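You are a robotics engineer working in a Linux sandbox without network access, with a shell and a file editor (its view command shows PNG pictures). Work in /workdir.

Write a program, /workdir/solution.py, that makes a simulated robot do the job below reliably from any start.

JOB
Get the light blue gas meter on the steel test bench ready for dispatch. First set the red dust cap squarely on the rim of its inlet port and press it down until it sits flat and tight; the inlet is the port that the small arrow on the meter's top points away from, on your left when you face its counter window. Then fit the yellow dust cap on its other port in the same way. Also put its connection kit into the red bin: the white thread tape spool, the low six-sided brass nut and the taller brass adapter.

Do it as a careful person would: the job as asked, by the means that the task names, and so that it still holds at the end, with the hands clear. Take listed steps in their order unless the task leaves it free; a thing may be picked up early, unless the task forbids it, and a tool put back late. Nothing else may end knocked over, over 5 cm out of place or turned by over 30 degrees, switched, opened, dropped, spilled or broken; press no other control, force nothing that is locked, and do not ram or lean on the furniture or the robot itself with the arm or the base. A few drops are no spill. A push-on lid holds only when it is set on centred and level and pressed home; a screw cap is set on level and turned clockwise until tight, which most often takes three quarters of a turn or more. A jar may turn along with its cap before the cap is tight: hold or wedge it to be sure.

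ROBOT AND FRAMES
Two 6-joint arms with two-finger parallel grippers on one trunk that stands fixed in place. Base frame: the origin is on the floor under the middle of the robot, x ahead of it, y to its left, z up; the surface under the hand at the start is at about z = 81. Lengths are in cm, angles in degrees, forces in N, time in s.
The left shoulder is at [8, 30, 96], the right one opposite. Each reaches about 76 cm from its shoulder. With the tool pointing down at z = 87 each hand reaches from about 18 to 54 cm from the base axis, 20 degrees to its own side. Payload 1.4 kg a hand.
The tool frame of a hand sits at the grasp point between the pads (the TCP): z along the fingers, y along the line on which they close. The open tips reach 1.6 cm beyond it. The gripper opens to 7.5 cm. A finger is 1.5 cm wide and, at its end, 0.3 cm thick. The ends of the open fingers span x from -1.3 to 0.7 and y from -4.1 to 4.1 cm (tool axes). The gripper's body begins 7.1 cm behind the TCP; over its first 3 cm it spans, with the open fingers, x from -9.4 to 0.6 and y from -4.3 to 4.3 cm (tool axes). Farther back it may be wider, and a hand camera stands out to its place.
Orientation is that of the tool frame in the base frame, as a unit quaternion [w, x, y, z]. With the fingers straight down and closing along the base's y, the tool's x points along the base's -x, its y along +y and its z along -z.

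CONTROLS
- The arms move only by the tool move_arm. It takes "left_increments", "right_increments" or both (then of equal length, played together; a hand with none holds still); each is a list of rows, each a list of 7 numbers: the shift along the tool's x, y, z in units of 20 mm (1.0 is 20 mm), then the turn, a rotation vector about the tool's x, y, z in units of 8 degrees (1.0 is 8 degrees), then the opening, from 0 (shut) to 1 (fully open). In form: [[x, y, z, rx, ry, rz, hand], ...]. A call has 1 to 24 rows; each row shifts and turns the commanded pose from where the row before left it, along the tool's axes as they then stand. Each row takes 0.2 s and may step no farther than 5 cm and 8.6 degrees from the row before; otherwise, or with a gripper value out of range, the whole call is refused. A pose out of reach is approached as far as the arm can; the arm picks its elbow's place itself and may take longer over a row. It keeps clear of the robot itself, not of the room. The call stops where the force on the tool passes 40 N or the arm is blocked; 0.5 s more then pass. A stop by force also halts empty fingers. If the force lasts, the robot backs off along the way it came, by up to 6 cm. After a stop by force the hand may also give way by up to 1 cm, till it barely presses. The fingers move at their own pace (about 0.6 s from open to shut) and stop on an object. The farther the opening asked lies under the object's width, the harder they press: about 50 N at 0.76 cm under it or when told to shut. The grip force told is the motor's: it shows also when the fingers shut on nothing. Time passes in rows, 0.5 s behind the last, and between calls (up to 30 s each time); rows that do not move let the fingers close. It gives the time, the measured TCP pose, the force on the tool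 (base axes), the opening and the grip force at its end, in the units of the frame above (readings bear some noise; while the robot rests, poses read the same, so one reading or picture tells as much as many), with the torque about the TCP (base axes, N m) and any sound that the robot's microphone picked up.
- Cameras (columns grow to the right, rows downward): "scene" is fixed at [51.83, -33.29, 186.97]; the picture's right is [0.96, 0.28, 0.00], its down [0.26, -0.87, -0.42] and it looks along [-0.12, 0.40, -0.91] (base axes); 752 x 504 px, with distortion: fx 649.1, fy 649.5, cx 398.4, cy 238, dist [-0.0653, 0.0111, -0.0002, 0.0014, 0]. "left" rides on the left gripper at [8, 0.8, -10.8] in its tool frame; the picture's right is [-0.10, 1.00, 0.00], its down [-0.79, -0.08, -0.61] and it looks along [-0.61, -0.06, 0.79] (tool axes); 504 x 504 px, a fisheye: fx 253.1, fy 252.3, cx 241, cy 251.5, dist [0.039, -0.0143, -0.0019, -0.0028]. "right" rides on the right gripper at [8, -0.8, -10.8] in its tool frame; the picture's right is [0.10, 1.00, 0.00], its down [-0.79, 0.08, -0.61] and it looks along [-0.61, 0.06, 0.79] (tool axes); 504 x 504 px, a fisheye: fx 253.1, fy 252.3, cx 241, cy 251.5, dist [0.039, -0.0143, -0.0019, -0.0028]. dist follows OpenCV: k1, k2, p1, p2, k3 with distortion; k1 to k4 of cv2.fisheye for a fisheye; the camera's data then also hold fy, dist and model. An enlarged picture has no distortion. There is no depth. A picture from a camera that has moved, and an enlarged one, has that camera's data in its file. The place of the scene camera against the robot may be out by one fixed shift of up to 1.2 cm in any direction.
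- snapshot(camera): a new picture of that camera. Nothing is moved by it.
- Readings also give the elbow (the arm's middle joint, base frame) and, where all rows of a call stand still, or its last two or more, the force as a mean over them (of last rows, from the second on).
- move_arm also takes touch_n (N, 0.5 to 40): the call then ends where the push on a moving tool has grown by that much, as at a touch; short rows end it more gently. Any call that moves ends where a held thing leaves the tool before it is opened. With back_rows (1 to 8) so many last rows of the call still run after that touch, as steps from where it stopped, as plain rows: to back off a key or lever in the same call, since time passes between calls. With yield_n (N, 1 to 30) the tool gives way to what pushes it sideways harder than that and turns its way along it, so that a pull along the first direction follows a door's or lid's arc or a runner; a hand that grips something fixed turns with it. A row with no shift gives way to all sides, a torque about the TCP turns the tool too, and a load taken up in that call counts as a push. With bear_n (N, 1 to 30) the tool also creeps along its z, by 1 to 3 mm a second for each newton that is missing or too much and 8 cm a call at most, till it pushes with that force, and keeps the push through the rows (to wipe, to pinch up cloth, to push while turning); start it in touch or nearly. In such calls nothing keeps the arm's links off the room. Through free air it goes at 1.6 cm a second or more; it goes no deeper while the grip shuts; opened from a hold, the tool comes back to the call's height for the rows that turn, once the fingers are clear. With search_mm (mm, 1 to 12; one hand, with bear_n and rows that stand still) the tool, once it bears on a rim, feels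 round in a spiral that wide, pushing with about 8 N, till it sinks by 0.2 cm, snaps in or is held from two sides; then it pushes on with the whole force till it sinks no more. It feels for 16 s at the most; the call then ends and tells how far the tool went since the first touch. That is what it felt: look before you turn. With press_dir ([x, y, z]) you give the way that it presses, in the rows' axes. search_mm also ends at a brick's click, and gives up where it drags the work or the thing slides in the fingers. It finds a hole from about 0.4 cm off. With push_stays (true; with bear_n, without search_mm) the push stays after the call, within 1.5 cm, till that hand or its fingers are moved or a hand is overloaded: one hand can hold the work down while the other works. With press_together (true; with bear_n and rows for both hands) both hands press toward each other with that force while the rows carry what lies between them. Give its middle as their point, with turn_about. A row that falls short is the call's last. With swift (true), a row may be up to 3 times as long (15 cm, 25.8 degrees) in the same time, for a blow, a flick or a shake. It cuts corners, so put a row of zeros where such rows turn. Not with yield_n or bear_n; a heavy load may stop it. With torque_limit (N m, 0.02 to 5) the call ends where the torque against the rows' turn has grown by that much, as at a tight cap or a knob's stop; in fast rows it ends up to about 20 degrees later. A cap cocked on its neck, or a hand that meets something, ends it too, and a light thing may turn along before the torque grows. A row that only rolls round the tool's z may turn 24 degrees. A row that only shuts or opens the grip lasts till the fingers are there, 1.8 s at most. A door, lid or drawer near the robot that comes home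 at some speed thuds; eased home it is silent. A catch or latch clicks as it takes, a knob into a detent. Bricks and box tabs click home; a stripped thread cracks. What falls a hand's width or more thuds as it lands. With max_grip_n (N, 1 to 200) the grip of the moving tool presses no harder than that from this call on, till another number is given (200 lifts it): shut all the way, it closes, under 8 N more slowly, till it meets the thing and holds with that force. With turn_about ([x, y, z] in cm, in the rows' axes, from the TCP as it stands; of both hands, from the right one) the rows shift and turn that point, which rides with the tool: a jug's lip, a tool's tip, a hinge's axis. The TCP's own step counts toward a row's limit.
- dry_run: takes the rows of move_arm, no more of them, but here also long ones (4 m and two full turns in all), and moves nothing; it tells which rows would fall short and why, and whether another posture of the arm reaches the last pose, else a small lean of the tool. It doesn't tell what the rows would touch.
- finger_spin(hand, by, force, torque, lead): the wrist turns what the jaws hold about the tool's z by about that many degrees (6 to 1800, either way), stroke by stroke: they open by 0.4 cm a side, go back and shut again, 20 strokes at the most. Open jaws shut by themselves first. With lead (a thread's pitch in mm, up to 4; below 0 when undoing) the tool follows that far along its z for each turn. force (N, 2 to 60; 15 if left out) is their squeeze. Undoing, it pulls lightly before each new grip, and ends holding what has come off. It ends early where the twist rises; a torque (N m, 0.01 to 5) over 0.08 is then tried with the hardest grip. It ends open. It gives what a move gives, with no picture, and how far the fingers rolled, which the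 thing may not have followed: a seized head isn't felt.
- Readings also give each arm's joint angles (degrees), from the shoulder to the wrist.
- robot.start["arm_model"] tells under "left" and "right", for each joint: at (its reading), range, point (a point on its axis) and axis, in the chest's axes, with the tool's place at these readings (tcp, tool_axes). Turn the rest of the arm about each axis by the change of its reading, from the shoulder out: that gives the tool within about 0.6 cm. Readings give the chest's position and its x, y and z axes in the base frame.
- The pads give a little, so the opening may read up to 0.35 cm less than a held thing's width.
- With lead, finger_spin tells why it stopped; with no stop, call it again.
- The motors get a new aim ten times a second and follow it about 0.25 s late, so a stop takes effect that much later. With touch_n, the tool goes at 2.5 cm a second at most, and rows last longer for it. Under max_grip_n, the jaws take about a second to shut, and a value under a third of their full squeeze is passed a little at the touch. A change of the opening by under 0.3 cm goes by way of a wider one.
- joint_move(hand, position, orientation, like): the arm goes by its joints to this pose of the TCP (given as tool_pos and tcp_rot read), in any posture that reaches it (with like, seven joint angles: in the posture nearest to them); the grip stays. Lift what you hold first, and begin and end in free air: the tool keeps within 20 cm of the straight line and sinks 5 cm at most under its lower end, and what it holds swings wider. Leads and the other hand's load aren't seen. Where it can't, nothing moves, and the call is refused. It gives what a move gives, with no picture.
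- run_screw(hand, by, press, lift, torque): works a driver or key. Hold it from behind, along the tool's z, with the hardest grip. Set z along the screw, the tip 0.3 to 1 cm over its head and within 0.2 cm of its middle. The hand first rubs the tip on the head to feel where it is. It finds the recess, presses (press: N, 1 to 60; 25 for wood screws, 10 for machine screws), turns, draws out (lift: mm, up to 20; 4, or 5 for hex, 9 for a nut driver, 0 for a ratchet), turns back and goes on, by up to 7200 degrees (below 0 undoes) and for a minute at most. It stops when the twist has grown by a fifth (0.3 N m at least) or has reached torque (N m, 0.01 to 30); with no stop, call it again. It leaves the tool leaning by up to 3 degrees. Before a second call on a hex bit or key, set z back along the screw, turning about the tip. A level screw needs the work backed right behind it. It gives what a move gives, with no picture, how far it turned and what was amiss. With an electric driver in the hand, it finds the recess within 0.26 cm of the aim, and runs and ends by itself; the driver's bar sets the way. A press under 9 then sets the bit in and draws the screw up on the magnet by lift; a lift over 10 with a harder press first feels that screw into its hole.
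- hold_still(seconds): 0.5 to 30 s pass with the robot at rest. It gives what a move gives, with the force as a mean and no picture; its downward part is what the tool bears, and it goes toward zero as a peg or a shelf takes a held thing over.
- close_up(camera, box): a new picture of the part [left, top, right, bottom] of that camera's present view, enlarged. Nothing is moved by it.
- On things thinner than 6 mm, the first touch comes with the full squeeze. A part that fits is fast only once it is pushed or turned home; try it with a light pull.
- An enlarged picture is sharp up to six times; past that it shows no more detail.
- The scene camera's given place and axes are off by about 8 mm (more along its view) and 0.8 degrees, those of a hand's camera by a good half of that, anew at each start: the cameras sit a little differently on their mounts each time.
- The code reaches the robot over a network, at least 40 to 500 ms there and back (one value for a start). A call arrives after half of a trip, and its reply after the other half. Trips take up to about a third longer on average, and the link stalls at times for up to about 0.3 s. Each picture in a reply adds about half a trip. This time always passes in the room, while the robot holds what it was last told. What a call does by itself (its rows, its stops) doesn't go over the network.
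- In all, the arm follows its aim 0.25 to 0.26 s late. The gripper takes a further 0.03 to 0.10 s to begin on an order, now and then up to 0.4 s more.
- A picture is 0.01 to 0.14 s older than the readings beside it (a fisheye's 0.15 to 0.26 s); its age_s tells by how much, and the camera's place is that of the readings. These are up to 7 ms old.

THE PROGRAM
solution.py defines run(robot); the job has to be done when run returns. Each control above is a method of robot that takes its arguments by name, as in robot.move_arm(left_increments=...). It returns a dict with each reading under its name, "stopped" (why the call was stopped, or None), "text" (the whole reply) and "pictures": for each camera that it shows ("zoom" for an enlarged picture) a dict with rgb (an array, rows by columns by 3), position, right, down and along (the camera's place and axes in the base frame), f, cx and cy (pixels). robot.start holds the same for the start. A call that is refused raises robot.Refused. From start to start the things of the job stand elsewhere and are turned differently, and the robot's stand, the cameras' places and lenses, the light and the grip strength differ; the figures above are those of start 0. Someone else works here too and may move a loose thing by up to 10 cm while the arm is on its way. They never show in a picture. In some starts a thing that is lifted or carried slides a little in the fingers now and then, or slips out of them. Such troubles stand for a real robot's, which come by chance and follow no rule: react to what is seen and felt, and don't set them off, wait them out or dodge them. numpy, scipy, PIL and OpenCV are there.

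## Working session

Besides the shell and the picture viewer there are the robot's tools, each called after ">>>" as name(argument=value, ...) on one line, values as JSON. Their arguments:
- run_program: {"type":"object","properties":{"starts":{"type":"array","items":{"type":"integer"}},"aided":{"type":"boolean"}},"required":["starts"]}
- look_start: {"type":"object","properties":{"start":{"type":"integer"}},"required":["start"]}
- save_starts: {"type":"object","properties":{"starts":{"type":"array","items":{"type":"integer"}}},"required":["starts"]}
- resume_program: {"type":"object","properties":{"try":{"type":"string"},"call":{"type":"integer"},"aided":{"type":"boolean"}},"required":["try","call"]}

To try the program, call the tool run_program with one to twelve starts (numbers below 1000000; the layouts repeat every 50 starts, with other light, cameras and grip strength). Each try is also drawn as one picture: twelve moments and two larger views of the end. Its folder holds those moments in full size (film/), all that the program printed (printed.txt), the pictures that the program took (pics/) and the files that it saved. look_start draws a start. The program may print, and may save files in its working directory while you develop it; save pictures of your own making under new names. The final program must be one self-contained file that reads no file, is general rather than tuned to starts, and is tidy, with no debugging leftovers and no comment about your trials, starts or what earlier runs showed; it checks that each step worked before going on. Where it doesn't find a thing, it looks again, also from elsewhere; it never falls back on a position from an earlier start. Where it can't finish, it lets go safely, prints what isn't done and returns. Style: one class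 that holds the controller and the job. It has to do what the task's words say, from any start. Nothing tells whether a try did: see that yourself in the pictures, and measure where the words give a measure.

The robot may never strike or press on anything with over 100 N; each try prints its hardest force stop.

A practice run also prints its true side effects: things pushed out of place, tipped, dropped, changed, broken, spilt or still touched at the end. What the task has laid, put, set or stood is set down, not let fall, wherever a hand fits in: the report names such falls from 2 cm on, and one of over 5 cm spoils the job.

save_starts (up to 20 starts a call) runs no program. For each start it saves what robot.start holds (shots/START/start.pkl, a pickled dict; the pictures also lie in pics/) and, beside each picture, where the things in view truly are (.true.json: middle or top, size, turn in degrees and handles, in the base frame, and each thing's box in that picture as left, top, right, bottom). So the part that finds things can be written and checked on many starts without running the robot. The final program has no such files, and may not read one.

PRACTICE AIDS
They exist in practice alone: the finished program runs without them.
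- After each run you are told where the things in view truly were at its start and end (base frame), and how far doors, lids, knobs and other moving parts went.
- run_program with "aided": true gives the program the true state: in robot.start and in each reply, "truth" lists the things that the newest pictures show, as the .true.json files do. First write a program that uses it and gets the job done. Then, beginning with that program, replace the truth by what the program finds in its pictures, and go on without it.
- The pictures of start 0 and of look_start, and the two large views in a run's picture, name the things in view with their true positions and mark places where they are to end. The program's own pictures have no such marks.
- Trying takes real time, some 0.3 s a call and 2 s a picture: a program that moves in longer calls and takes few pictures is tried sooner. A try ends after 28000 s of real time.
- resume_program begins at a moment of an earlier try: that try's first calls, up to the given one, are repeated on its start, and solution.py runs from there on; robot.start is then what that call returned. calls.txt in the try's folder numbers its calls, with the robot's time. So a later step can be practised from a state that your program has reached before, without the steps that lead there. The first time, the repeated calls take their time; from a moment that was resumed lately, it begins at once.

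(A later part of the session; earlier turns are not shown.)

```bash
cd /workdir; cat src/a_head.py src/b_camera.py src/c_shapes.py src/d_models.py
```

```text
"""Cap both ports of the light blue gas meter and put its connection kit into the red bin.

Lengths are in cm, angles in degrees and forces in N, in the base frame unless said otherwise.
"""
from types import SimpleNamespace

import cv2
import numpy as np
from scipy.spatial.transform import Rotation

UP = np.array([0.0, 0.0, 1.0])
SIDE = {'left': 1.0, 'right': -1.0}
PLAN_CELL = 0.2  # cm per pixel of a plan view
ATTEMPTS = 4

CAPS = {'red cap': 'inlet', 'yellow cap': 'outlet'}
KIT = ('tape', 'nut', 'adapter')
BENCH = 81.2
METER_HEIGHT = 24.6  # from the bench to the feet of the ports
PORTS = {'inlet': -6.5, 'outlet': 6.5}  # along the meter's arrow
RIM = 3.43  # over a port's foot
SKIRT = 1.2  # how far a cap sinks over the rim
BIN_WALLS = ((-5.8, 0, (0.2, 8), 8), (5.8, 0, (0.2, 8), 8), (0, 7.3, (6, 0.7), 7), (0, 7.8, (6, 0.2), 8), (0, -7.7, (6, 0.3), 5.2))
GRIP_WIDTH = {'red cap': 4.3, 'yellow cap': 4.3, 'tape': 5.4, 'nut': 4.1, 'adapter': 2.4}
GRIP_HEIGHT = {'red cap': 0.15, 'yellow cap': 0.15, 'tape': 0.15, 'nut': 0.25, 'adapter': 2.8}  # of the fingertips
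LEAST_SUPPORT = {'meter': 0.25, 'port': 0.25, 'bin': 0.3, 'adapter': 0.35}  # share of an outline that must be seen
LEAST_ROOM = -0.3

FULL_OPENING = 7.5
PARKED = np.array([23.0, 47, 99])  # these places are for the left hand; the right one's are mirrored
CLEAR = np.array([33.0, 36, 97])
LOOKOUTS = (((33, 32, 105), 20, 0), ((34, 12, 120), 45, -20), ((34, 46, 105), 20, 10))
TILTS = np.arange(10, 86, 2.5)
HEADINGS = np.arange(-90, 91, 5)


# ---------------------------------------------------------------- rotations

def turn(axis, degrees):
    """Rotation about the x, y or z axis (0, 1, 2); an array of angles gives a stack."""
    angle = np.radians(degrees)
    i, j = (axis + 1) % 3, (axis + 2) % 3
    matrix = np.zeros(np.shape(angle) + (3, 3))
    matrix[..., axis, axis] = 1
    matrix[..., i, i] = matrix[..., j, j] = np.cos(angle)
    matrix[..., j, i], matrix[..., i, j] = np.sin(angle), -np.sin(angle)
    return matrix


def to_vector(matrix):
    return Rotation.from_matrix(matrix).as_rotvec(degrees=True)


def to_matrix(vector):
    return Rotation.from_rotvec(vector, degrees=True).as_matrix()


def attitude(tilt, heading):
    """Tool axes with the fingers raised by tilt from straight down toward heading, closing level."""
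    return turn(2, heading) @ turn(1, 180 - tilt)


def length(vectors):
    return np.linalg.norm(vectors, axis=-1)


def unit(vectors):
    return vectors / (length(vectors)[..., None] + 1e-9)


def wrap(degrees, period=360):
    return (degrees + period / 2) % period - period / 2


# ---------------------------------------------------------------- cameras

def make_view(picture):
    u, _, vt = np.linalg.svd(np.array([picture['right'], picture['down'], picture['along']], float).T)
    return SimpleNamespace(
        rgb=picture['rgb'].astype(np.float32), eye=np.array(picture['position'], float), axes=u @ vt,
        focal=np.array([picture['f'], picture.get('fy', picture['f'])]), centre=np.array([picture['cx'], picture['cy']]),
        fisheye=picture.get('model') == 'fisheye', dist=np.array(picture.get('dist', [0] * 5), float))


def project(view, points):
    x, y, z = np.moveaxis((points - view.eye) @ view.axes, -1, 0)
    k = view.dist
    if view.fisheye:
        radius = np.hypot(x, y) + 1e-9
        angle = np.arctan2(radius, z)
        gain = angle * np.polyval([*k[3::-1], 1], np.minimum(angle ** 2, 2.0)) / radius
        return np.stack([x * gain, y * gain], -1) * view.focal + view.centre
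    u, v = x / np.maximum(z, 1e-3), y / np.maximum(z, 1e-3)
    square = np.minimum(u * u + v * v, 1.5)
    gain = np.polyval([k[4], k[1], k[0], 1], square)
    return np.stack([u * gain + 2 * k[2] * u * v + k[3] * (square + 2 * u * u),
                     v * gain + 2 * k[3] * u * v + k[2] * (square + 2 * v * v)], -1) * view.focal + view.centre


def sight_line(view, pixel):
    """Unit direction in which a pixel looks."""
    flat = (np.asarray(pixel, float) - view.centre) / view.focal
    if view.fisheye:
        angle = radius = length(flat) + 1e-9
        for _ in range(8):
            angle = radius / np.polyval([*view.dist[3::-1], 1], angle ** 2)
        return view.axes @ np.append(flat * np.sin(angle) / radius, np.cos(angle))
    return view.axes @ unit(np.append(cv2.undistortPoints(flat.reshape(1, 1, 2), np.eye(3), view.dist), 1))


def sample(image, pixels):
    pixels = pixels.astype(np.float32)
    return cv2.remap(image, pixels[..., 0], pixels[..., 1], cv2.INTER_LINEAR, borderMode=cv2.BORDER_REPLICATE)


def inside(view, pixels, border=2):
    return np.all((pixels >= border) & (pixels < np.array(view.rgb.shape[1::-1]) - border), -1)


def white_balance(rgb):
    """Channel gains that make the commonest colour of a wide picture, steel and concrete, grey."""
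    pixels = rgb[::3, ::3].reshape(-1, 3)
    pixels = pixels[(pixels.min(1) > 50) & (pixels.max(1) < 240)]
    gains = 1 / np.median(pixels / pixels.mean(1, keepdims=True), axis=0)
    return gains.astype(np.float32)


def tint(rgb, colour):
    """How far each pixel has the colour, from 0 to 1."""
    red, green, blue = np.moveaxis(rgb, -1, 0)
    top = rgb.max(-1) + 12
    if colour == 'red':
        amount = (red - 1.6 * green + 0.6 * np.minimum(green, blue)) / top / 0.35
    elif colour == 'yellow':
        amount = np.minimum(np.minimum(red, green) - blue, 2 * (green - blue) - 0.7 * (red - blue)) / top / 0.25
    elif colour == 'blue':
        amount = np.minimum(blue - red, 3 * (blue - green) + 8) / top / 0.16
    else:
        amount = rgb.min(-1) / 200
    return np.clip(amount, 0, 1).astype(np.float32)


# ---------------------------------------------------------------- shapes of the things

def part(corners, profile, coloured=slice(None), at=(0, 0)):
    """A solid whose level sections are scaled copies of a convex polygon.

    The profile lists (scale, height) from the bottom outward, up the outside and inward over the top;
    coloured picks those of its segments that have the thing's colour.
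    """
    corners, profile = np.array(corners, float), np.array(profile, float)
    rings = np.dstack([profile[:, None, :1] * corners + at, np.repeat(profile[:, 1:], len(corners), 1)])
    following = np.roll(rings, -1, 1)
    sides = np.roll(corners, -1, 0) - corners
    normals = unit(np.cross(np.c_[sides, np.zeros(len(sides))], rings[1:] + following[1:] - rings[:-1] - following[:-1]))
    walls = sides[:, ::-1] * [1, -1]
    colours = np.zeros(len(profile) - 1)
    colours[coloured] = 1
    grain = np.array([profile[:, 0].max(), profile[:, 1].max()]) / 200
    section = cv2.fillPoly(np.zeros((206, 206), np.uint8), [np.rint(profile / grain + 2).astype(np.int32)], 1)
    section[:, :3] = section[:, 3:4]
    return SimpleNamespace(rings=rings, normals=normals, colours=colours, at=np.array(at), grain=grain,
                           middles=(rings[1:] + following[1:] + rings[:-1] + following[:-1]) / 4,
                           walls=walls / np.sum(walls * corners, 1, keepdims=True),
                           section=cv2.erode(section, np.ones((5, 5), np.uint8)))


def polygon(sides):
    angles = np.arange(sides) * 2 * np.pi / sides
    return np.c_[np.cos(angles), np.sin(angles)]


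def rounded(half_x, half_y, radius):
    angles = np.radians(np.add.outer([0, 90, 180, 270], np.linspace(0, 90, 6)))
    middles = np.array([[1, 1], [-1, 1], [-1, -1], [1, -1]]) * [half_x - radius, half_y - radius]
    return (middles[:, None] + radius * np.dstack([np.cos(angles), np.sin(angles)])).reshape(-1, 2)


def block(x0, x1, y0, y1, z1):
    corners = np.array([[1, 1], [-1, 1], [-1, -1], [1, -1]]) * [(x1 - x0) / 2, (y1 - y0) / 2]
    return part(corners, [(0, 0), (1, 0), (1, z1), (0, z1)], at=((x0 + x1) / 2, (y0 + y1) / 2))


def outline(parts, eye, spacing):
    """Points on the edges that show from eye, all in the thing's own frame.

    Returns the points, the edges' directions, a point on the face beside each, and by how much
    more that face has the thing's colour than what lies across the edge.
    """
    edges = []
    for solid in parts:
        rings, normals, middles = solid.rings, solid.normals, solid.middles
        facing = np.sum(normals * (eye - middles), -1) > 0
        colours = solid.colours[:, None] * facing
        faces = np.dstack([facing, colours, normals, middles])
        level = rings[1:-1], np.roll(rings, -1, 1)[1:-1], faces[:-1], faces[1:]
        upright = rings[:-1], rings[1:], np.roll(faces, 1, 1), faces
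        for start, end, one, other in (level, upright):
            crease = (np.sum(one[..., 2:5] * other[..., 2:5], -1) < 0.75) | (one[..., 1] != other[..., 1])
            shown = (one[..., 0] != other[..., 0]) | (crease & (one[..., 0] > 0))
            beside = np.where(one[..., :1] > 0, one[..., 5:], other[..., 5:])
            contrast = (one[..., 1] - other[..., 1]) * np.where(one[..., 0] > 0, 1, -1)
            edges.append(np.dstack([start, end - start, beside, contrast])[shown])
    edges = np.vstack(edges)
    ends = np.cumsum(length(edges[:, 3:6]))
    marks = np.arange(spacing / 2, ends[-1], spacing)
    index = np.searchsorted(ends, marks)
    edges = edges[index]
    directions = unit(edges[:, 3:6])
    points = edges[:, :3] + edges[:, 3:6] - directions * (ends[index] - marks)[:, None]
    depth = length(np.ptp(points, axis=0))
    rays = points[:, None] + unit(eye - points)[:, None] * np.linspace(0.02, 1, 100)[:, None] ** 1.3 * depth
    seen = np.ones(len(points), bool)
    for solid in parts:
        scale = ((rays[..., :2] - solid.at) @ solid.walls.T).max(-1)
        cells = np.clip(np.rint(np.dstack([scale, rays[..., 2]]) / solid.grain + 2), 0, 205).astype(int)
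        seen &= ~solid.section[cells[..., 1], cells[..., 0]].any(1)
    return points[seen], directions[seen], edges[seen, 6:9], edges[seen, 9]


def shape(parts, colour, spacing, half, height, period=0):
    """A thing's model. It looks the same when turned by period; 0 stands for round."""
    return SimpleNamespace(parts=parts, colour=colour, spacing=spacing, half=half, height=height, period=period)


def port_part(x, threaded):
    """A port from the meter's top to its rim: blue boss and neck, then the steel thread."""
    crests = [ring for z in np.linspace(1.88, 3.35, 7) for ring in ((1.48, z - 0.08), (1.66, z))]
    profile = [(0, 0), (2.39, 0), (2.06, 0.61), (1.7, 0.82), (1.7, 1.67), *(crests if threaded else []),
               (1.61, 3.5), (1.21, 3.5), (1.21, 2.0)]
    return part(polygon(14)[:, ::-1] * [-1, 1], np.array(profile) * 0.98, coloured=slice(4), at=(x, 0))


CAP_PART = part(polygon(48), [(0, 0), (2.15, 0), (2.15, 1.43), (2.1, 1.55), (1.98, 1.6), (0, 1.6)])
SHAPES = {
    'red cap': shape([CAP_PART], 'red', 0.2, (2.15, 2.15), 1.6),
    'yellow cap': shape([CAP_PART], 'yellow', 0.2, (2.15, 2.15), 1.6),
    'tape': shape([part(polygon(32), [(1.15, 0), (2.68, 0), (2.68, 0.2), (2.4, 0.2), (2.4, 1.3), (2.68, 1.3), (2.68, 1.5),
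                                      (1.15, 1.5), (1.15, 0)])], 'white', 0.25, (2.7, 2.7), 1.5),
    'nut': shape([part(polygon(6), [(1.6, 0), (2.2, 0), (2.2, 1.7), (2.1, 1.8), (1.6, 1.8), (1.6, 0)])],
                 'yellow', 0.2, (2.2, 2.2), 1.8, 60),
    'adapter': shape([part(polygon(16), [(0, 0), (1.48, 0), (1.48, 1.58), (0, 1.58)]),
                      part(polygon(6), [(0, 1.58), (2.0, 1.58), (2.0, 2.33), (1.8, 2.48), (0, 2.48)]),
                      part(polygon(16), [(0, 2.48), (1.03, 2.48), (1.03, 4.0), (0.8, 4.0), (0.8, 2.48)])],
                     'yellow', 0.2, (2.0, 2.0), 4.0, 60),
    'bin': shape([block(-6, -5.6, -8, 8, 8), block(5.6, 6, -8, 8, 8), block(-5.6, 5.6, 6.6, 7.9, 8),
                  block(-5.6, 5.6, -8, -7.5, 5), block(-5.6, 5.6, -7.5, 6.6, 0.3)], 'red', 0.7, (6, 8), 8, 360),
    'meter': shape([port_part(-6.5, False), port_part(6.5, False)], 'blue', 0.35, (10, 7), 3.5, 180),
    'port': shape([port_part(0, False)], 'blue', 0.2, (2.4, 2.4), 3.5),
    'thread': shape([port_part(0, True)], 'blue', 0.12, (2.4, 2.4), 3.5),
}
```

```bash
cd /workdir; cat src/e_fit.py src/e_spot.py
```

```text
# ---------------------------------------------------------------- fitting shapes to pictures

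def drawn(view, shape, origin, axes):
    """A shape's outline at a pose: points, their pixels, normals toward the face beside them, contrasts."""
    points, directions, beside, contrast = outline(shape.parts, (view.eye - origin) @ axes, shape.spacing)
    points = points @ axes.T + origin
    pixels = project(view, points)
    normals = unit(project(view, points + 0.05 * directions @ axes.T) - pixels)[:, ::-1] * [1, -1]
    toward = np.sum(normals * (project(view, beside @ axes.T + origin) - pixels), -1)
    return points, pixels, normals * np.where(toward < 0, -1, 1)[:, None], contrast


def slopes(view, colour, blur):
    """Gradients of the three channels and of the colour's tint, as two images of four channels."""
    smooth = cv2.GaussianBlur(view.rgb, (0, 0), blur)
    image = np.dstack([np.sqrt(smooth + 10), cv2.GaussianBlur(tint(view.rgb, colour), (0, 0), blur)])
    return [cv2.Sobel(image, cv2.CV_32F, *order) * blur / 8 for order in ((1, 0), (0, 1))]


def edge_strength(dx, dy, normal_x, normal_y):
    """Strength of an edge across a normal, from 0 to 1, and the signed rise of the tint along it."""
    across, along = dx * normal_x + dy * normal_y, dx * normal_y - dy * normal_x
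    plain = np.maximum(length(across[..., :3]) - 1.5 * length(along[..., :3]) - 0.03, 0)
    rise = np.sign(across[..., 3]) * np.maximum(np.abs(across[..., 3]) - np.abs(along[..., 3]), 0)
    return plain / (plain + 0.25), rise / (np.abs(rise) + 0.15)


def search(view, shape, poses, reach):
    """Slide the outline of each pose over the picture by up to reach cm; returns the best (origin, axes)."""
    distance = length(poses[0][0] - view.eye)
    step = max(1.0, view.focal[0] / distance * shape.spacing * 0.3)
    small = [cv2.resize(image, None, fx=1 / step, fy=1 / step, interpolation=cv2.INTER_AREA)
             for image in slopes(view, shape.colour, 0.7 * step)]
    span = min(int(reach * view.focal[0] / distance / step) + 1, max(small[0].shape) // 2)
    maps = [[np.pad(layer, 2 * span) for layer in edge_strength(*small, *normal.astype(np.float32))] for normal in polygon(16)]
    best = (-1, None, None)
    for origin, axes in poses:
        _, pixels, normals, contrast = drawn(view, shape, origin, axes)
        cells = np.rint((pixels + 0.5) / step - 0.5).astype(int) + span
        bins = np.rint(np.arctan2(normals[:, 1], normals[:, 0]) * 8 / np.pi).astype(int) % 16
        total = np.zeros((2 * span + 1,) * 2, np.float32)
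        for (u, v), (plain, rise), sign in zip(cells, (maps[b] for b in bins), contrast):
            if 0 <= u < plain.shape[1] - 2 * span and 0 <= v < plain.shape[0] - 2 * span:
                window = np.s_[v:v + 2 * span + 1, u:u + 2 * span + 1]
                total += plain[window] + sign * rise[window] if sign else plain[window]
        _, score, _, peak = cv2.minMaxLoc(total / len(cells))
        if score > best[0]:
            ray = sight_line(view, project(view, origin) + (np.array(peak) - span) * step)
            best = (score, view.eye + ray * length(origin - view.eye), axes)
    return best[1:]


def refine(view, shape, origin, axes, lean):
    """Pull the outline onto the picture's edges. The pose may lean by about lean degrees from where it began.

    Returns the pose, its covariance (shift, then turn) and the share of the outline that lies on an edge.
    """
    first_origin, first_axes = origin, axes
    scale = view.focal[0] / length(origin - view.eye)
    spread = np.array([2, 2, 2, lean, lean, 8 if shape.period else 0.01])
    for width in (1.0, 0.7, 0.5, 0.35, 0.25, 0.2, 0.2):
        width = max(2.5, width * shape.spacing * scale)
        if width == 2.5 or origin is first_origin or width < 0.4 * shape.spacing * scale:
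            dx, dy = slopes(view, shape.colour, max(0.8, width / 5))
        points, pixels, normals, contrast = drawn(view, shape, origin, axes)
        offsets = np.linspace(-width, width, 41)
        lines = pixels[:, None] + normals[:, None] * offsets[:, None]
        plain, rise = edge_strength(sample(dx, lines), sample(dy, lines), normals[:, :1, None], normals[:, 1:, None])
        strength = (plain + contrast[:, None] * rise) * inside(view, lines)
        peaks = (strength >= np.roll(strength, 1, 1)) & (strength >= np.roll(strength, -1, 1))
        peaks[:, [0, -1]] = False
        appeal = strength * peaks * np.exp(-0.5 * (offsets / width) ** 2)
        gaps, support = offsets[appeal.argmax(1)], np.clip(appeal.max(1) / 0.4, 0, 1)
        moves = [np.broadcast_to(axis, points.shape) for axis in np.eye(3)]
        moves += [np.cross(np.radians(axis), points - origin) for axis in axes.T]
        jacobian = np.stack([np.sum((project(view, points + 0.01 * m) - pixels) * normals, 1) * 100 for m in moves], 1)
        drift = np.r_[origin - first_origin, to_vector(first_axes.T @ axes)]
        noise = np.hypot(0.5, 0.02 * scale) * np.sqrt(len(points) / 10)
        change = np.zeros(6)
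        for _ in range(6):
            weights = support / (1 + ((gaps - jacobian @ change) / (0.25 * width)) ** 2) / noise ** 2
            covariance = np.linalg.inv(jacobian.T @ (weights[:, None] * jacobian) + np.diag(spread ** -2.0))
            change = covariance @ (jacobian.T @ (weights * gaps) - drift / spread ** 2)
        origin, axes = origin + change[:3], axes @ to_matrix(change[3:])
    close = np.abs(gaps - jacobian @ change) < 0.5 * width
    shown = inside(view, pixels)
    return SimpleNamespace(origin=origin, axes=axes, covariance=covariance, shown=shown.mean(),
                           support=np.sum(support * close) / max(shown.sum(), 1))


# ---------------------------------------------------------------- reading pictures

def blurred(plan, radius):
    return cv2.GaussianBlur(plan, (0, 0), radius / PLAN_CELL)


def spots(view, shape, level, count):
    """Places where a thing whose origin is at this level may stand, the likeliest first."""
    x, y = np.meshgrid(np.arange(28, 88, PLAN_CELL), np.arange(-65, 70, PLAN_CELL))
    pixels = project(view, np.dstack([x, y, np.full_like(x, level + 0.6 * shape.height)]))
    seen = inside(view, pixels)
    plan = sample(view.rgb, pixels)
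    radius = min(shape.half)
    if shape.colour == 'white':
        grey = blurred(plan.mean(-1), 0.14)
        slope = cv2.Sobel(grey, cv2.CV_32F, 1, 0) + 1j * cv2.Sobel(grey, cv2.CV_32F, 0, 1)
        doubled = slope ** 2 / (np.abs(slope) ** 2 + 12 ** 2) * seen
        offset = np.add.outer(1j * np.arange(-16, 17), np.arange(-16, 17)) * PLAN_CELL + 1e-6
        rings = sum(np.exp(-0.5 * ((np.abs(offset) - r) / 0.22) ** 2) for r in (radius, 0.43 * radius))
        kernel = rings / rings.sum() * (offset / np.abs(offset)) ** 2
        score = cv2.filter2D(doubled.real, -1, kernel.real) + cv2.filter2D(doubled.imag, -1, kernel.imag)
    else:
        amount = tint(plan, shape.colour) * seen
        reach = int((length(shape.half) + 1.2) / PLAN_CELL)
        ring = cv2.circle(np.zeros((2 * reach + 1,) * 2, np.uint8), (reach, reach), reach, 1)
        core = blurred(amount, 0.6 * radius)
        score = core * (1 - 0.75 * cv2.dilate(blurred(amount, 0.25 * radius), ring))
    score = np.ascontiguousarray(score * seen)
    places = []
    for _ in range(count):
        _, best, _, (column, row) = cv2.minMaxLoc(score)
        if best < 0.08:
            break
        places.append(np.array([x[row, column], y[row, column], level]))
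        cv2.circle(score, (column, row), int(1.6 * radius / PLAN_CELL), 0, -1)
    return places


def arrow_match(view, origin, yaw):
    """How much better the mark 'IN >' on the meter's top reads along yaw than against it."""
    x, y = np.meshgrid(np.arange(-60, 61) / 20, np.arange(-32, 33) / 20)
    grey = sample(view.rgb, project(view, origin + np.dstack([x, y, 0 * x]) @ turn(2, yaw).T)).mean(-1)
    strokes = [[(-1.65, -0.5), (-1.65, 0.5)], [(-1.2, -0.5), (-1.2, 0.5), (-0.35, -0.5), (-0.35, 0.5)],
               [(0.95, 0.38), (1.75, 0), (0.95, -0.38)]]
    mark = np.full((41, 97), 255, np.uint8)
    cv2.polylines(mark, [np.rint(np.array(stroke) * 20 + [48, 20]).astype(np.int32) for stroke in strokes], False, 0, 3)
    mark = cv2.GaussianBlur(mark.astype(np.float32), (0, 0), 1.5)
    along, against = (cv2.matchTemplate(grey, m.copy(), cv2.TM_CCOEFF_NORMED).max() for m in (mark, mark[::-1, ::-1]))
    return along - against


def front_edge(view, near):
    """The x of the first long, sharp line across the way from a thing on the bench to the robot; None if none shows."""
    back, across = np.meshgrid(np.arange(0, 32, 0.15), np.arange(-16, 16, 0.4))
    lines = []
    for slant in np.linspace(-0.12, 0.12, 17):
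        pixels = project(view, np.dstack([near[0] - back + slant * across, near[1] + across, 0 * back + near[2]]))
        steps = np.abs(cv2.Sobel(np.sqrt(sample(view.rgb, pixels).mean(-1) + 10), cv2.CV_32F, 1, 0))
        sharp = cv2.dilate(steps, np.ones((1, 3))) > 2.0
        seen = inside(view, pixels)
        lines.append((sharp & seen).sum(0) / np.maximum(seen.sum(0), 35))
    found = np.flatnonzero(np.max(lines, 0) > 0.62)
    return near[0] - back[0, found[0]] - 0.3 if len(found) else None


def mount_error(camera, darkest, opening):
    """Shift, in the tool frame, that puts a hand camera where the fingertips' pixels say it is."""
    rows, sides = [], []
    for s in (1, -1):
        tip = TIP_CORNER + [0, s * (opening / 2 + 0.15), 0]
        corner = np.rint(project(camera, tip)).astype(int) - 25
        patch = cv2.resize(darkest[corner[1]:corner[1] + 70, corner[0]:corner[0] + 50], None, fx=4, fy=4)
        level = (np.percentile(patch[200:], 10) + np.median(patch[:80])) / 2
        labels = cv2.connectedComponents(cv2.morphologyEx(np.uint8(patch < level), cv2.MORPH_OPEN, np.ones((5, 5))))[1]
        v, u = np.nonzero(labels == np.bincount(labels[-1], minlength=2)[1:].argmax() + 1)
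        if not len(v):
            return np.zeros(3)
        ray = sight_line(camera, corner + (np.array([u[v < v.min() + 4].mean(), v.min()]) - 1.5) / 4)
        rows.append(np.eye(3) - np.outer(ray, ray))
        sides.append(rows[-1] @ (tip - camera.eye))
    shift, misfit = np.linalg.lstsq(np.vstack(rows), np.concatenate(sides), rcond=None)[:2]
    return shift if length(shift) < 1.2 and misfit[0] < 0.03 else np.zeros(3)
```

```bash
cd /workdir; cat src/f_arm.py; cat build.sh; cat dev/wrap.py
```

```text
# ---------------------------------------------------------------- the arms and their room

JOINT_LOW = np.array([-140, -88, 14, -88, 2, -118])
JOINT_HIGH = np.array([140, 118, 175, 88, 178, 118])
JOINT_RESERVE = np.array([5, 5, 20, 6, 8, 8])
STIFFNESS = np.array([80, 80, 80, 10, 10, 10])  # N m per radian
FRICTION = np.array([0.22, 0.55, 0.45, 0.3, 0.3, 0.25])  # by how much a command leads a joint that just moves
MOST_LEAD = np.array([1.0, 2.2, 2.2, 2.5, 1.5, 1.5])
WRIST_TO_TCP = np.array([4.4, 0, 16.63])
PAD = np.array([-0.1, 0, 0.8])  # the middle of the pads' ends
TIP_CORNER = np.array([0.65, 0, 1.6])  # the corner of the fingertips that is lowest when the tool is tilted


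def forward(hand, joints):
    """Tool pose for six joint angles (or a stack of them), with each joint's axis and a point on it."""
    s = SIDE[hand]
    q = np.moveaxis(joints, -1, 0)
    frame = turn(2, -s * q[0])
    point = np.broadcast_to([6, 30 * s, 96], frame.shape[:-1])
    axes, points = [-s * frame[..., 2]], [point]
    for link, axis, sign, angle in (([2, 0, 0], 1, 1, q[1]), ([0, 0, 26.4], 1, 1, q[2]), ([-6, 0, 24.5], 1, 1, q[3]),
                                    ([0, 0, 7.4], 0, -s, q[4] - 90), ([0, 0, 0], 2, -s, q[5])):
        point = point + frame @ link
        axes.append(sign * frame[..., axis])
        points.append(point)
        frame = frame @ turn(axis, sign * angle)
    return point + frame @ WRIST_TO_TCP, frame, np.stack(axes, -2), np.stack(points, -2)


def inverse(hand, position, frame):
    """Joint angles for a tool pose (or a stack of them); a pose out of reach gives a stretched elbow."""
    s = SIDE[hand]
    x, y, z = np.moveaxis(position - frame @ WRIST_TO_TCP - [6, 30 * s, 96], -1, 0)
    azimuth = np.degrees(np.arctan2(y, x))
    wrist = turn(2, -azimuth) @ frame
    pitch = np.arctan2(wrist[..., 0, 2], wrist[..., 2, 2]) % (2 * np.pi)
    yaw, roll = -np.arcsin(wrist[..., 1, 2]), np.arctan2(wrist[..., 1, 0], wrist[..., 1, 1])
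    out, up = np.hypot(x, y) - 2 - 7.4 * np.sin(pitch), z - 7.4 * np.cos(pitch)
    bend = np.arccos(np.clip((out ** 2 + up ** 2 - 26.4 ** 2 - 25.22 ** 2) / (2 * 26.4 * 25.22), -1, 1))
    shoulder = np.arctan2(out, up) - np.arctan2(25.22 * np.sin(bend), 26.4 + 25.22 * np.cos(bend))
    shoulder, elbow = np.degrees(shoulder), np.degrees(bend) + 13.76
    return np.stack([-s * azimuth, shoulder, elbow, np.degrees(pitch) - shoulder - elbow,
                     90 - s * np.degrees(yaw), -s * np.degrees(roll)], -1)


def reachable(joints, reserve=1.0):
    return np.all((joints > JOINT_LOW + reserve * JOINT_RESERVE) & (joints < JOINT_HIGH - reserve * 6), -1)


def hand_spheres(hand, opening):
    """Spheres (x, y, z, radius) in the tool frame that stand for the gripper and its camera."""
    chains = [[(-4.4, 0, -10.5, 3.2), (-4.4, 0, -16.6, 3.5), (-7, 0, -18, 4)],
              [(1, 0, -12.1, 0.7), (8, 0.8 * SIDE[hand], -12.1, 0.7)], [(8.8, 0.9 * SIDE[hand], -11.8, 1.6)] * 2]
    for s in (1, -1):
        sections = [(0.15, 1.45, 0.15), (0.3, 0, 0.3), (0.65, -2, 0.65), (1.1, -4, 1.1), (2.3, -6.3, 1.3)]
        for edge in ([0.5, 0.35, 0, -0.45, -0.6], [-0.45, -1.8, -3.5, -5.2, -8.2]):
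            chains.append([(x, s * (opening / 2 + y), z, r) for x, (y, z, r) in zip(edge, sections)])
        chains.append([(-0.6, s * (opening / 2 + 2.3), -6.3, 1.3), (-8.2, s * (opening / 2 + 2.3), -6.3, 1.3)])
        chains.append([(-0.3, 0, -8, 0.9), (-0.3, s * 3.4, -8, 0.9), (-0.3, s * 3.4, -10, 0.9), (-8.5, s * 3.4, -9, 0.9)])
    spheres = []
    for chain in map(np.array, chains):
        for a, b in zip(chain, chain[1:]):
            spheres.append(np.linspace(a, b, int(length(b - a) / max(0.9, 1.3 * a[3])) + 1, endpoint=False))
        spheres.append(chain[-1:])
    return np.vstack(spheres)


def solid(centre, half, low, high, yaw=0.0, corner=0.0):
    """An upright box with rounded corners, as an obstacle."""
    return np.array([*centre[:2], (low + high) / 2, half[0] - corner, half[1] - corner, (high - low) / 2, yaw, corner])


def distance_to(solids, points):
    nearest = np.full(points.shape[:-1], 99, np.float32)
    px, py, pz = np.moveaxis(points.astype(np.float32), -1, 0)
    for x, y, z, half_x, half_y, half_z, yaw, corner in np.array(solids, np.float32):
        cos, sin = np.cos(np.radians(yaw)), np.sin(np.radians(yaw))
        u, v = np.abs((px - x) * cos + (py - y) * sin) - half_x, np.abs((py - y) * cos - (px - x) * sin) - half_y
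        out = np.hypot(np.maximum(u, 0), np.maximum(v, 0)) + np.minimum(np.maximum(u, v), 0) - corner
        up = np.abs(pz - z) - half_z
        nearest = np.minimum(nearest, np.hypot(np.maximum(out, 0), np.maximum(up, 0)) + np.minimum(np.maximum(out, up), 0))
    return nearest


def clearance(hand, joints, spheres, solids, forearm=True):
    """Least distance of the spheres, and of the forearm, from the solids for each set of joint angles."""
    position, frame, _, points = forward(hand, joints)
    centres = position[..., None, :] + spheres[:, :3] @ np.swapaxes(frame, -1, -2)
    gap = (distance_to(solids, centres) - spheres[:, 3]).min(-1)
    if forearm:
        links = np.moveaxis(np.linspace(points[..., 2, :], points[..., 3, :], 6), 0, -2)
        gap = np.minimum(gap, distance_to(solids, links).min(-1) - 4.5)
    return gap


def joint_path(waypoints, step):
    """Joint angles along straight legs between waypoints, the tool moving about step cm from one to the next."""
    legs = []
    for a, b in zip(waypoints, waypoints[1:]):
        travel = length((b - a) * [0.9, 0.9, 0.75, 0.45, 0.35, 0.3])
        legs.append(np.linspace(a, b, int(travel / step) + 2)[1:])
    return np.vstack(legs)


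def plan_path(hand, start, goal, spheres, solids, margin, least_x):
    """Waypoints of a short way that keeps the margin and stays beyond least_x, as far as its ends do; None if none is found."""
    ends = np.array([start, goal])
    gaps, places = clearance(hand, ends, spheres, solids), forward(hand, ends)[0]

    def free(waypoints):
        path = joint_path(waypoints, 2.0)
        track = forward(hand, path)[0]
        needed = np.minimum(margin, (gaps - 0.3 + 0.3 * length(track[:, None] - places)).min(1))
        return track[:, 0].min() > min(least_x, *places[:, 0] - 1) and np.all(clearance(hand, path, spheres, solids) > needed)

    if free(ends):
        return ends
    generator = np.random.default_rng(0)
    for count, spread in ((1, 8), (1, 16), (2, 12), (1, 30), (2, 25), (2, 40)):
        shares = np.sort(generator.random((400, count, 1)), 1)
        vias = start + shares * (goal - start) + generator.normal(0, spread, (400, count, 6)) * [0.7, 1, 1, 1, 0.5, 0.2]
        vias = vias[reachable(vias, 0.5).all(1) & (clearance(hand, vias, spheres, solids) > margin).all(1)]
        routes = [np.vstack([start, via, goal]) for via in vias]
        for route in sorted(routes, key=lambda route: len(joint_path(route, 1.0)))[:80]:
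            if free(route):
                return route
    return None

#!/bin/bash
# ./build.sh -> clean solution ; ./build.sh dev -> with logging to log.txt
cd /workdir
cat src/[a-z]_*.py > solution.py
if [ "$1" = dev ]; then
cat dev/wrap.py >> solution.py
cat >> solution.py <<'F'
import builtins
_file = open('log.txt', 'w')
def print(*a):
    builtins.print(*a, file=_file, flush=True)
    if not str(a[0]).startswith(('[', ' ')): builtins.print(*a)
F
fi
python -c "import ast;ast.parse(open('solution.py').read())" && wc -l solution.py

# ================= development logging only
import pickle, functools, time as _time, traceback
np.set_printoptions(suppress=True, linewidth=220, precision=2)
_LOG = []; _J = []; _TRUTH = {}; _NAMES = {'meter': 'gas meter', 'bin': 'flat-cell bin', 'tape': 'thread tape', 'nut': 'union nut', 'adapter': 'brass adapter', 'red cap': 'dust cap', 'yellow cap': 'dust cap'}
class _Spy:
    def __init__(s, robot): s._r = robot; s.start = robot.start; s.Refused = robot.Refused; s.truth = []; s.take(robot.start)
    def take(s, r):
        t = r.get('truth') or []
        t = t['things'] if isinstance(t, dict) else t
        if t: s.truth = t
        return r
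    def __getattr__(s, k):
        f = getattr(s._r, k)
        def g(**kw):
            r = s.take(f(**kw)); s.n = s.__dict__.get('n', 0) + 1
            for l in r['text'].splitlines():
                if l.startswith('heard'): print('     ', l)
            return r
        return g
def _true(name, near):
    c = [t for t in _J[0].robot.truth if t['name'] == _NAMES.get(name, 'gas meter') and 'foot_top_z' in t]
    if not c: return ''
    t = min(c, key=lambda t: length(np.array(t['centre']) - near)); o = np.array([*t['centre'][:2], t['foot_top_z'][0]])
    if t['name'] == 'gas meter':
        o = o + turn(2, t['yaw']) @ [0, 1.6, 24.57]
        if name != 'meter': o = min((o + turn(2, t['yaw']) @ [x, 0, 0] for x in (-6.5, 6.5)), key=lambda p: length(p - near))
    return f"err {near - o} tyaw {t['yaw']} ttilt {t['tilt']}"
def _say(*a): print(f"[{_J[0].robot.__dict__.get('n', 0)} {_J[0].reading['time']:.0f}]", *a)
_refine = refine
def refine(view, shape, origin, axes, lean):
    f = _refine(view, shape, origin, axes, lean); name = [k for k, v in SHAPES.items() if v is shape][0]
    v = dict(vars(view)); v['rgb'] = cv2.imencode('.jpg', np.clip(view.rgb, 0, 255).astype(np.uint8), [cv2.IMWRITE_JPEG_QUALITY, 97])[1]
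    _LOG.append(dict(name=name, view=v, origin=f.origin, axes=f.axes, support=f.support, truth=_J[0].robot.truth))
    _say(f"  fit#{len(_LOG)-1} {name} {'scene' if view.eye[2] > 150 else 'hand'} {f.origin} yaw {np.degrees(np.arctan2(f.axes[1,0], f.axes[0,0])):.0f} lean {np.degrees(np.cross(f.axes[:,2], UP))[:2].round(1)} sup {f.support:.2f} shown {f.shown:.1f}", _true(name, f.origin))
    return f
def _desc(job, hand):
    p, F = job.pose(hand); F = F @ job.skew[hand]
    return f"{hand[0]} at {p} tilt {np.degrees(np.arccos(-F[2,2])):.0f} hd {np.degrees(np.arctan2(-F[0,1], F[1,1])):.0f} op {job.reading[hand+'_opening']}"
def _hook(name, after=None, before=None):
    f = getattr(Job, name)
    @functools.wraps(f)
    def g(s, *a, **k):
        n0 = s.robot.__dict__.get('n', 0)
        if before: before(s, a)
        r = f(s, *a, **k)
        if after: after(s, a, r, s.robot.__dict__.get('n', 0) - n0)
        return r
    setattr(Job, name, g)
_hook('travel', lambda s, a, r, n: _say('travel', _desc(s, a[0])))
_hook('creep', lambda s, a, r, n: _say(f'  creep {n}', _desc(s, a[0]), 'miss', s.pose(a[0])[0] - a[1], 'lead', (s.aim[a[0]] - s.joints(a[0])).round(1)))
_hook('calibrate', lambda s, a, r, n: _say('mount', s.mount, s.gains))
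_hook('level', lambda s, a, r, n: _say('     skew', to_vector(s.skew[a[0]]).round(1), '->', a[2].origin))
_hook('find_edge', lambda s, a, r, n: _say('edge', s.edge))
_hook('best', lambda s, a, r, n: _say('  best', a[1], 'score %.2f' % a[0].score.max()))
_hook('set_fingers', lambda s, a, r, n: _say('fingers', _desc(s, a[0])))
_hook('inspect_grip', lambda s, a, r, n: _say('  grip', s.held[a[0]].offset, s.held[a[0]].axis))
for _n in ('fetch_cap', 'seat', 'press', 'stow', 'pick', 'put', 'survey', 'locate', 'recover'):
    _hook(_n, before=lambda s, a, _n=_n: _say('==', _n, *[x for x in a if isinstance(x, (str, list))]))
_arrow = arrow_match
def arrow_match(*a):
    m = _arrow(*a); _say('     arrow %.2f' % m); return m
_edge = front_edge
def front_edge(view, near):
    v = dict(vars(view)); v['rgb'] = cv2.imencode('.jpg', np.clip(view.rgb, 0, 255).astype(np.uint8), [cv2.IMWRITE_JPEG_QUALITY, 97])[1]
    _LOG.append(dict(name='edge', view=v, origin=near, truth=_J[0].robot.truth)); return _edge(view, near)
def run(robot):
    job = Job(_Spy(robot)); _J.append(job)
    try: job.run()
    except Exception: print(traceback.format_exc())
    finally: pickle.dump(_LOG, open('log.pkl', 'wb'))
```

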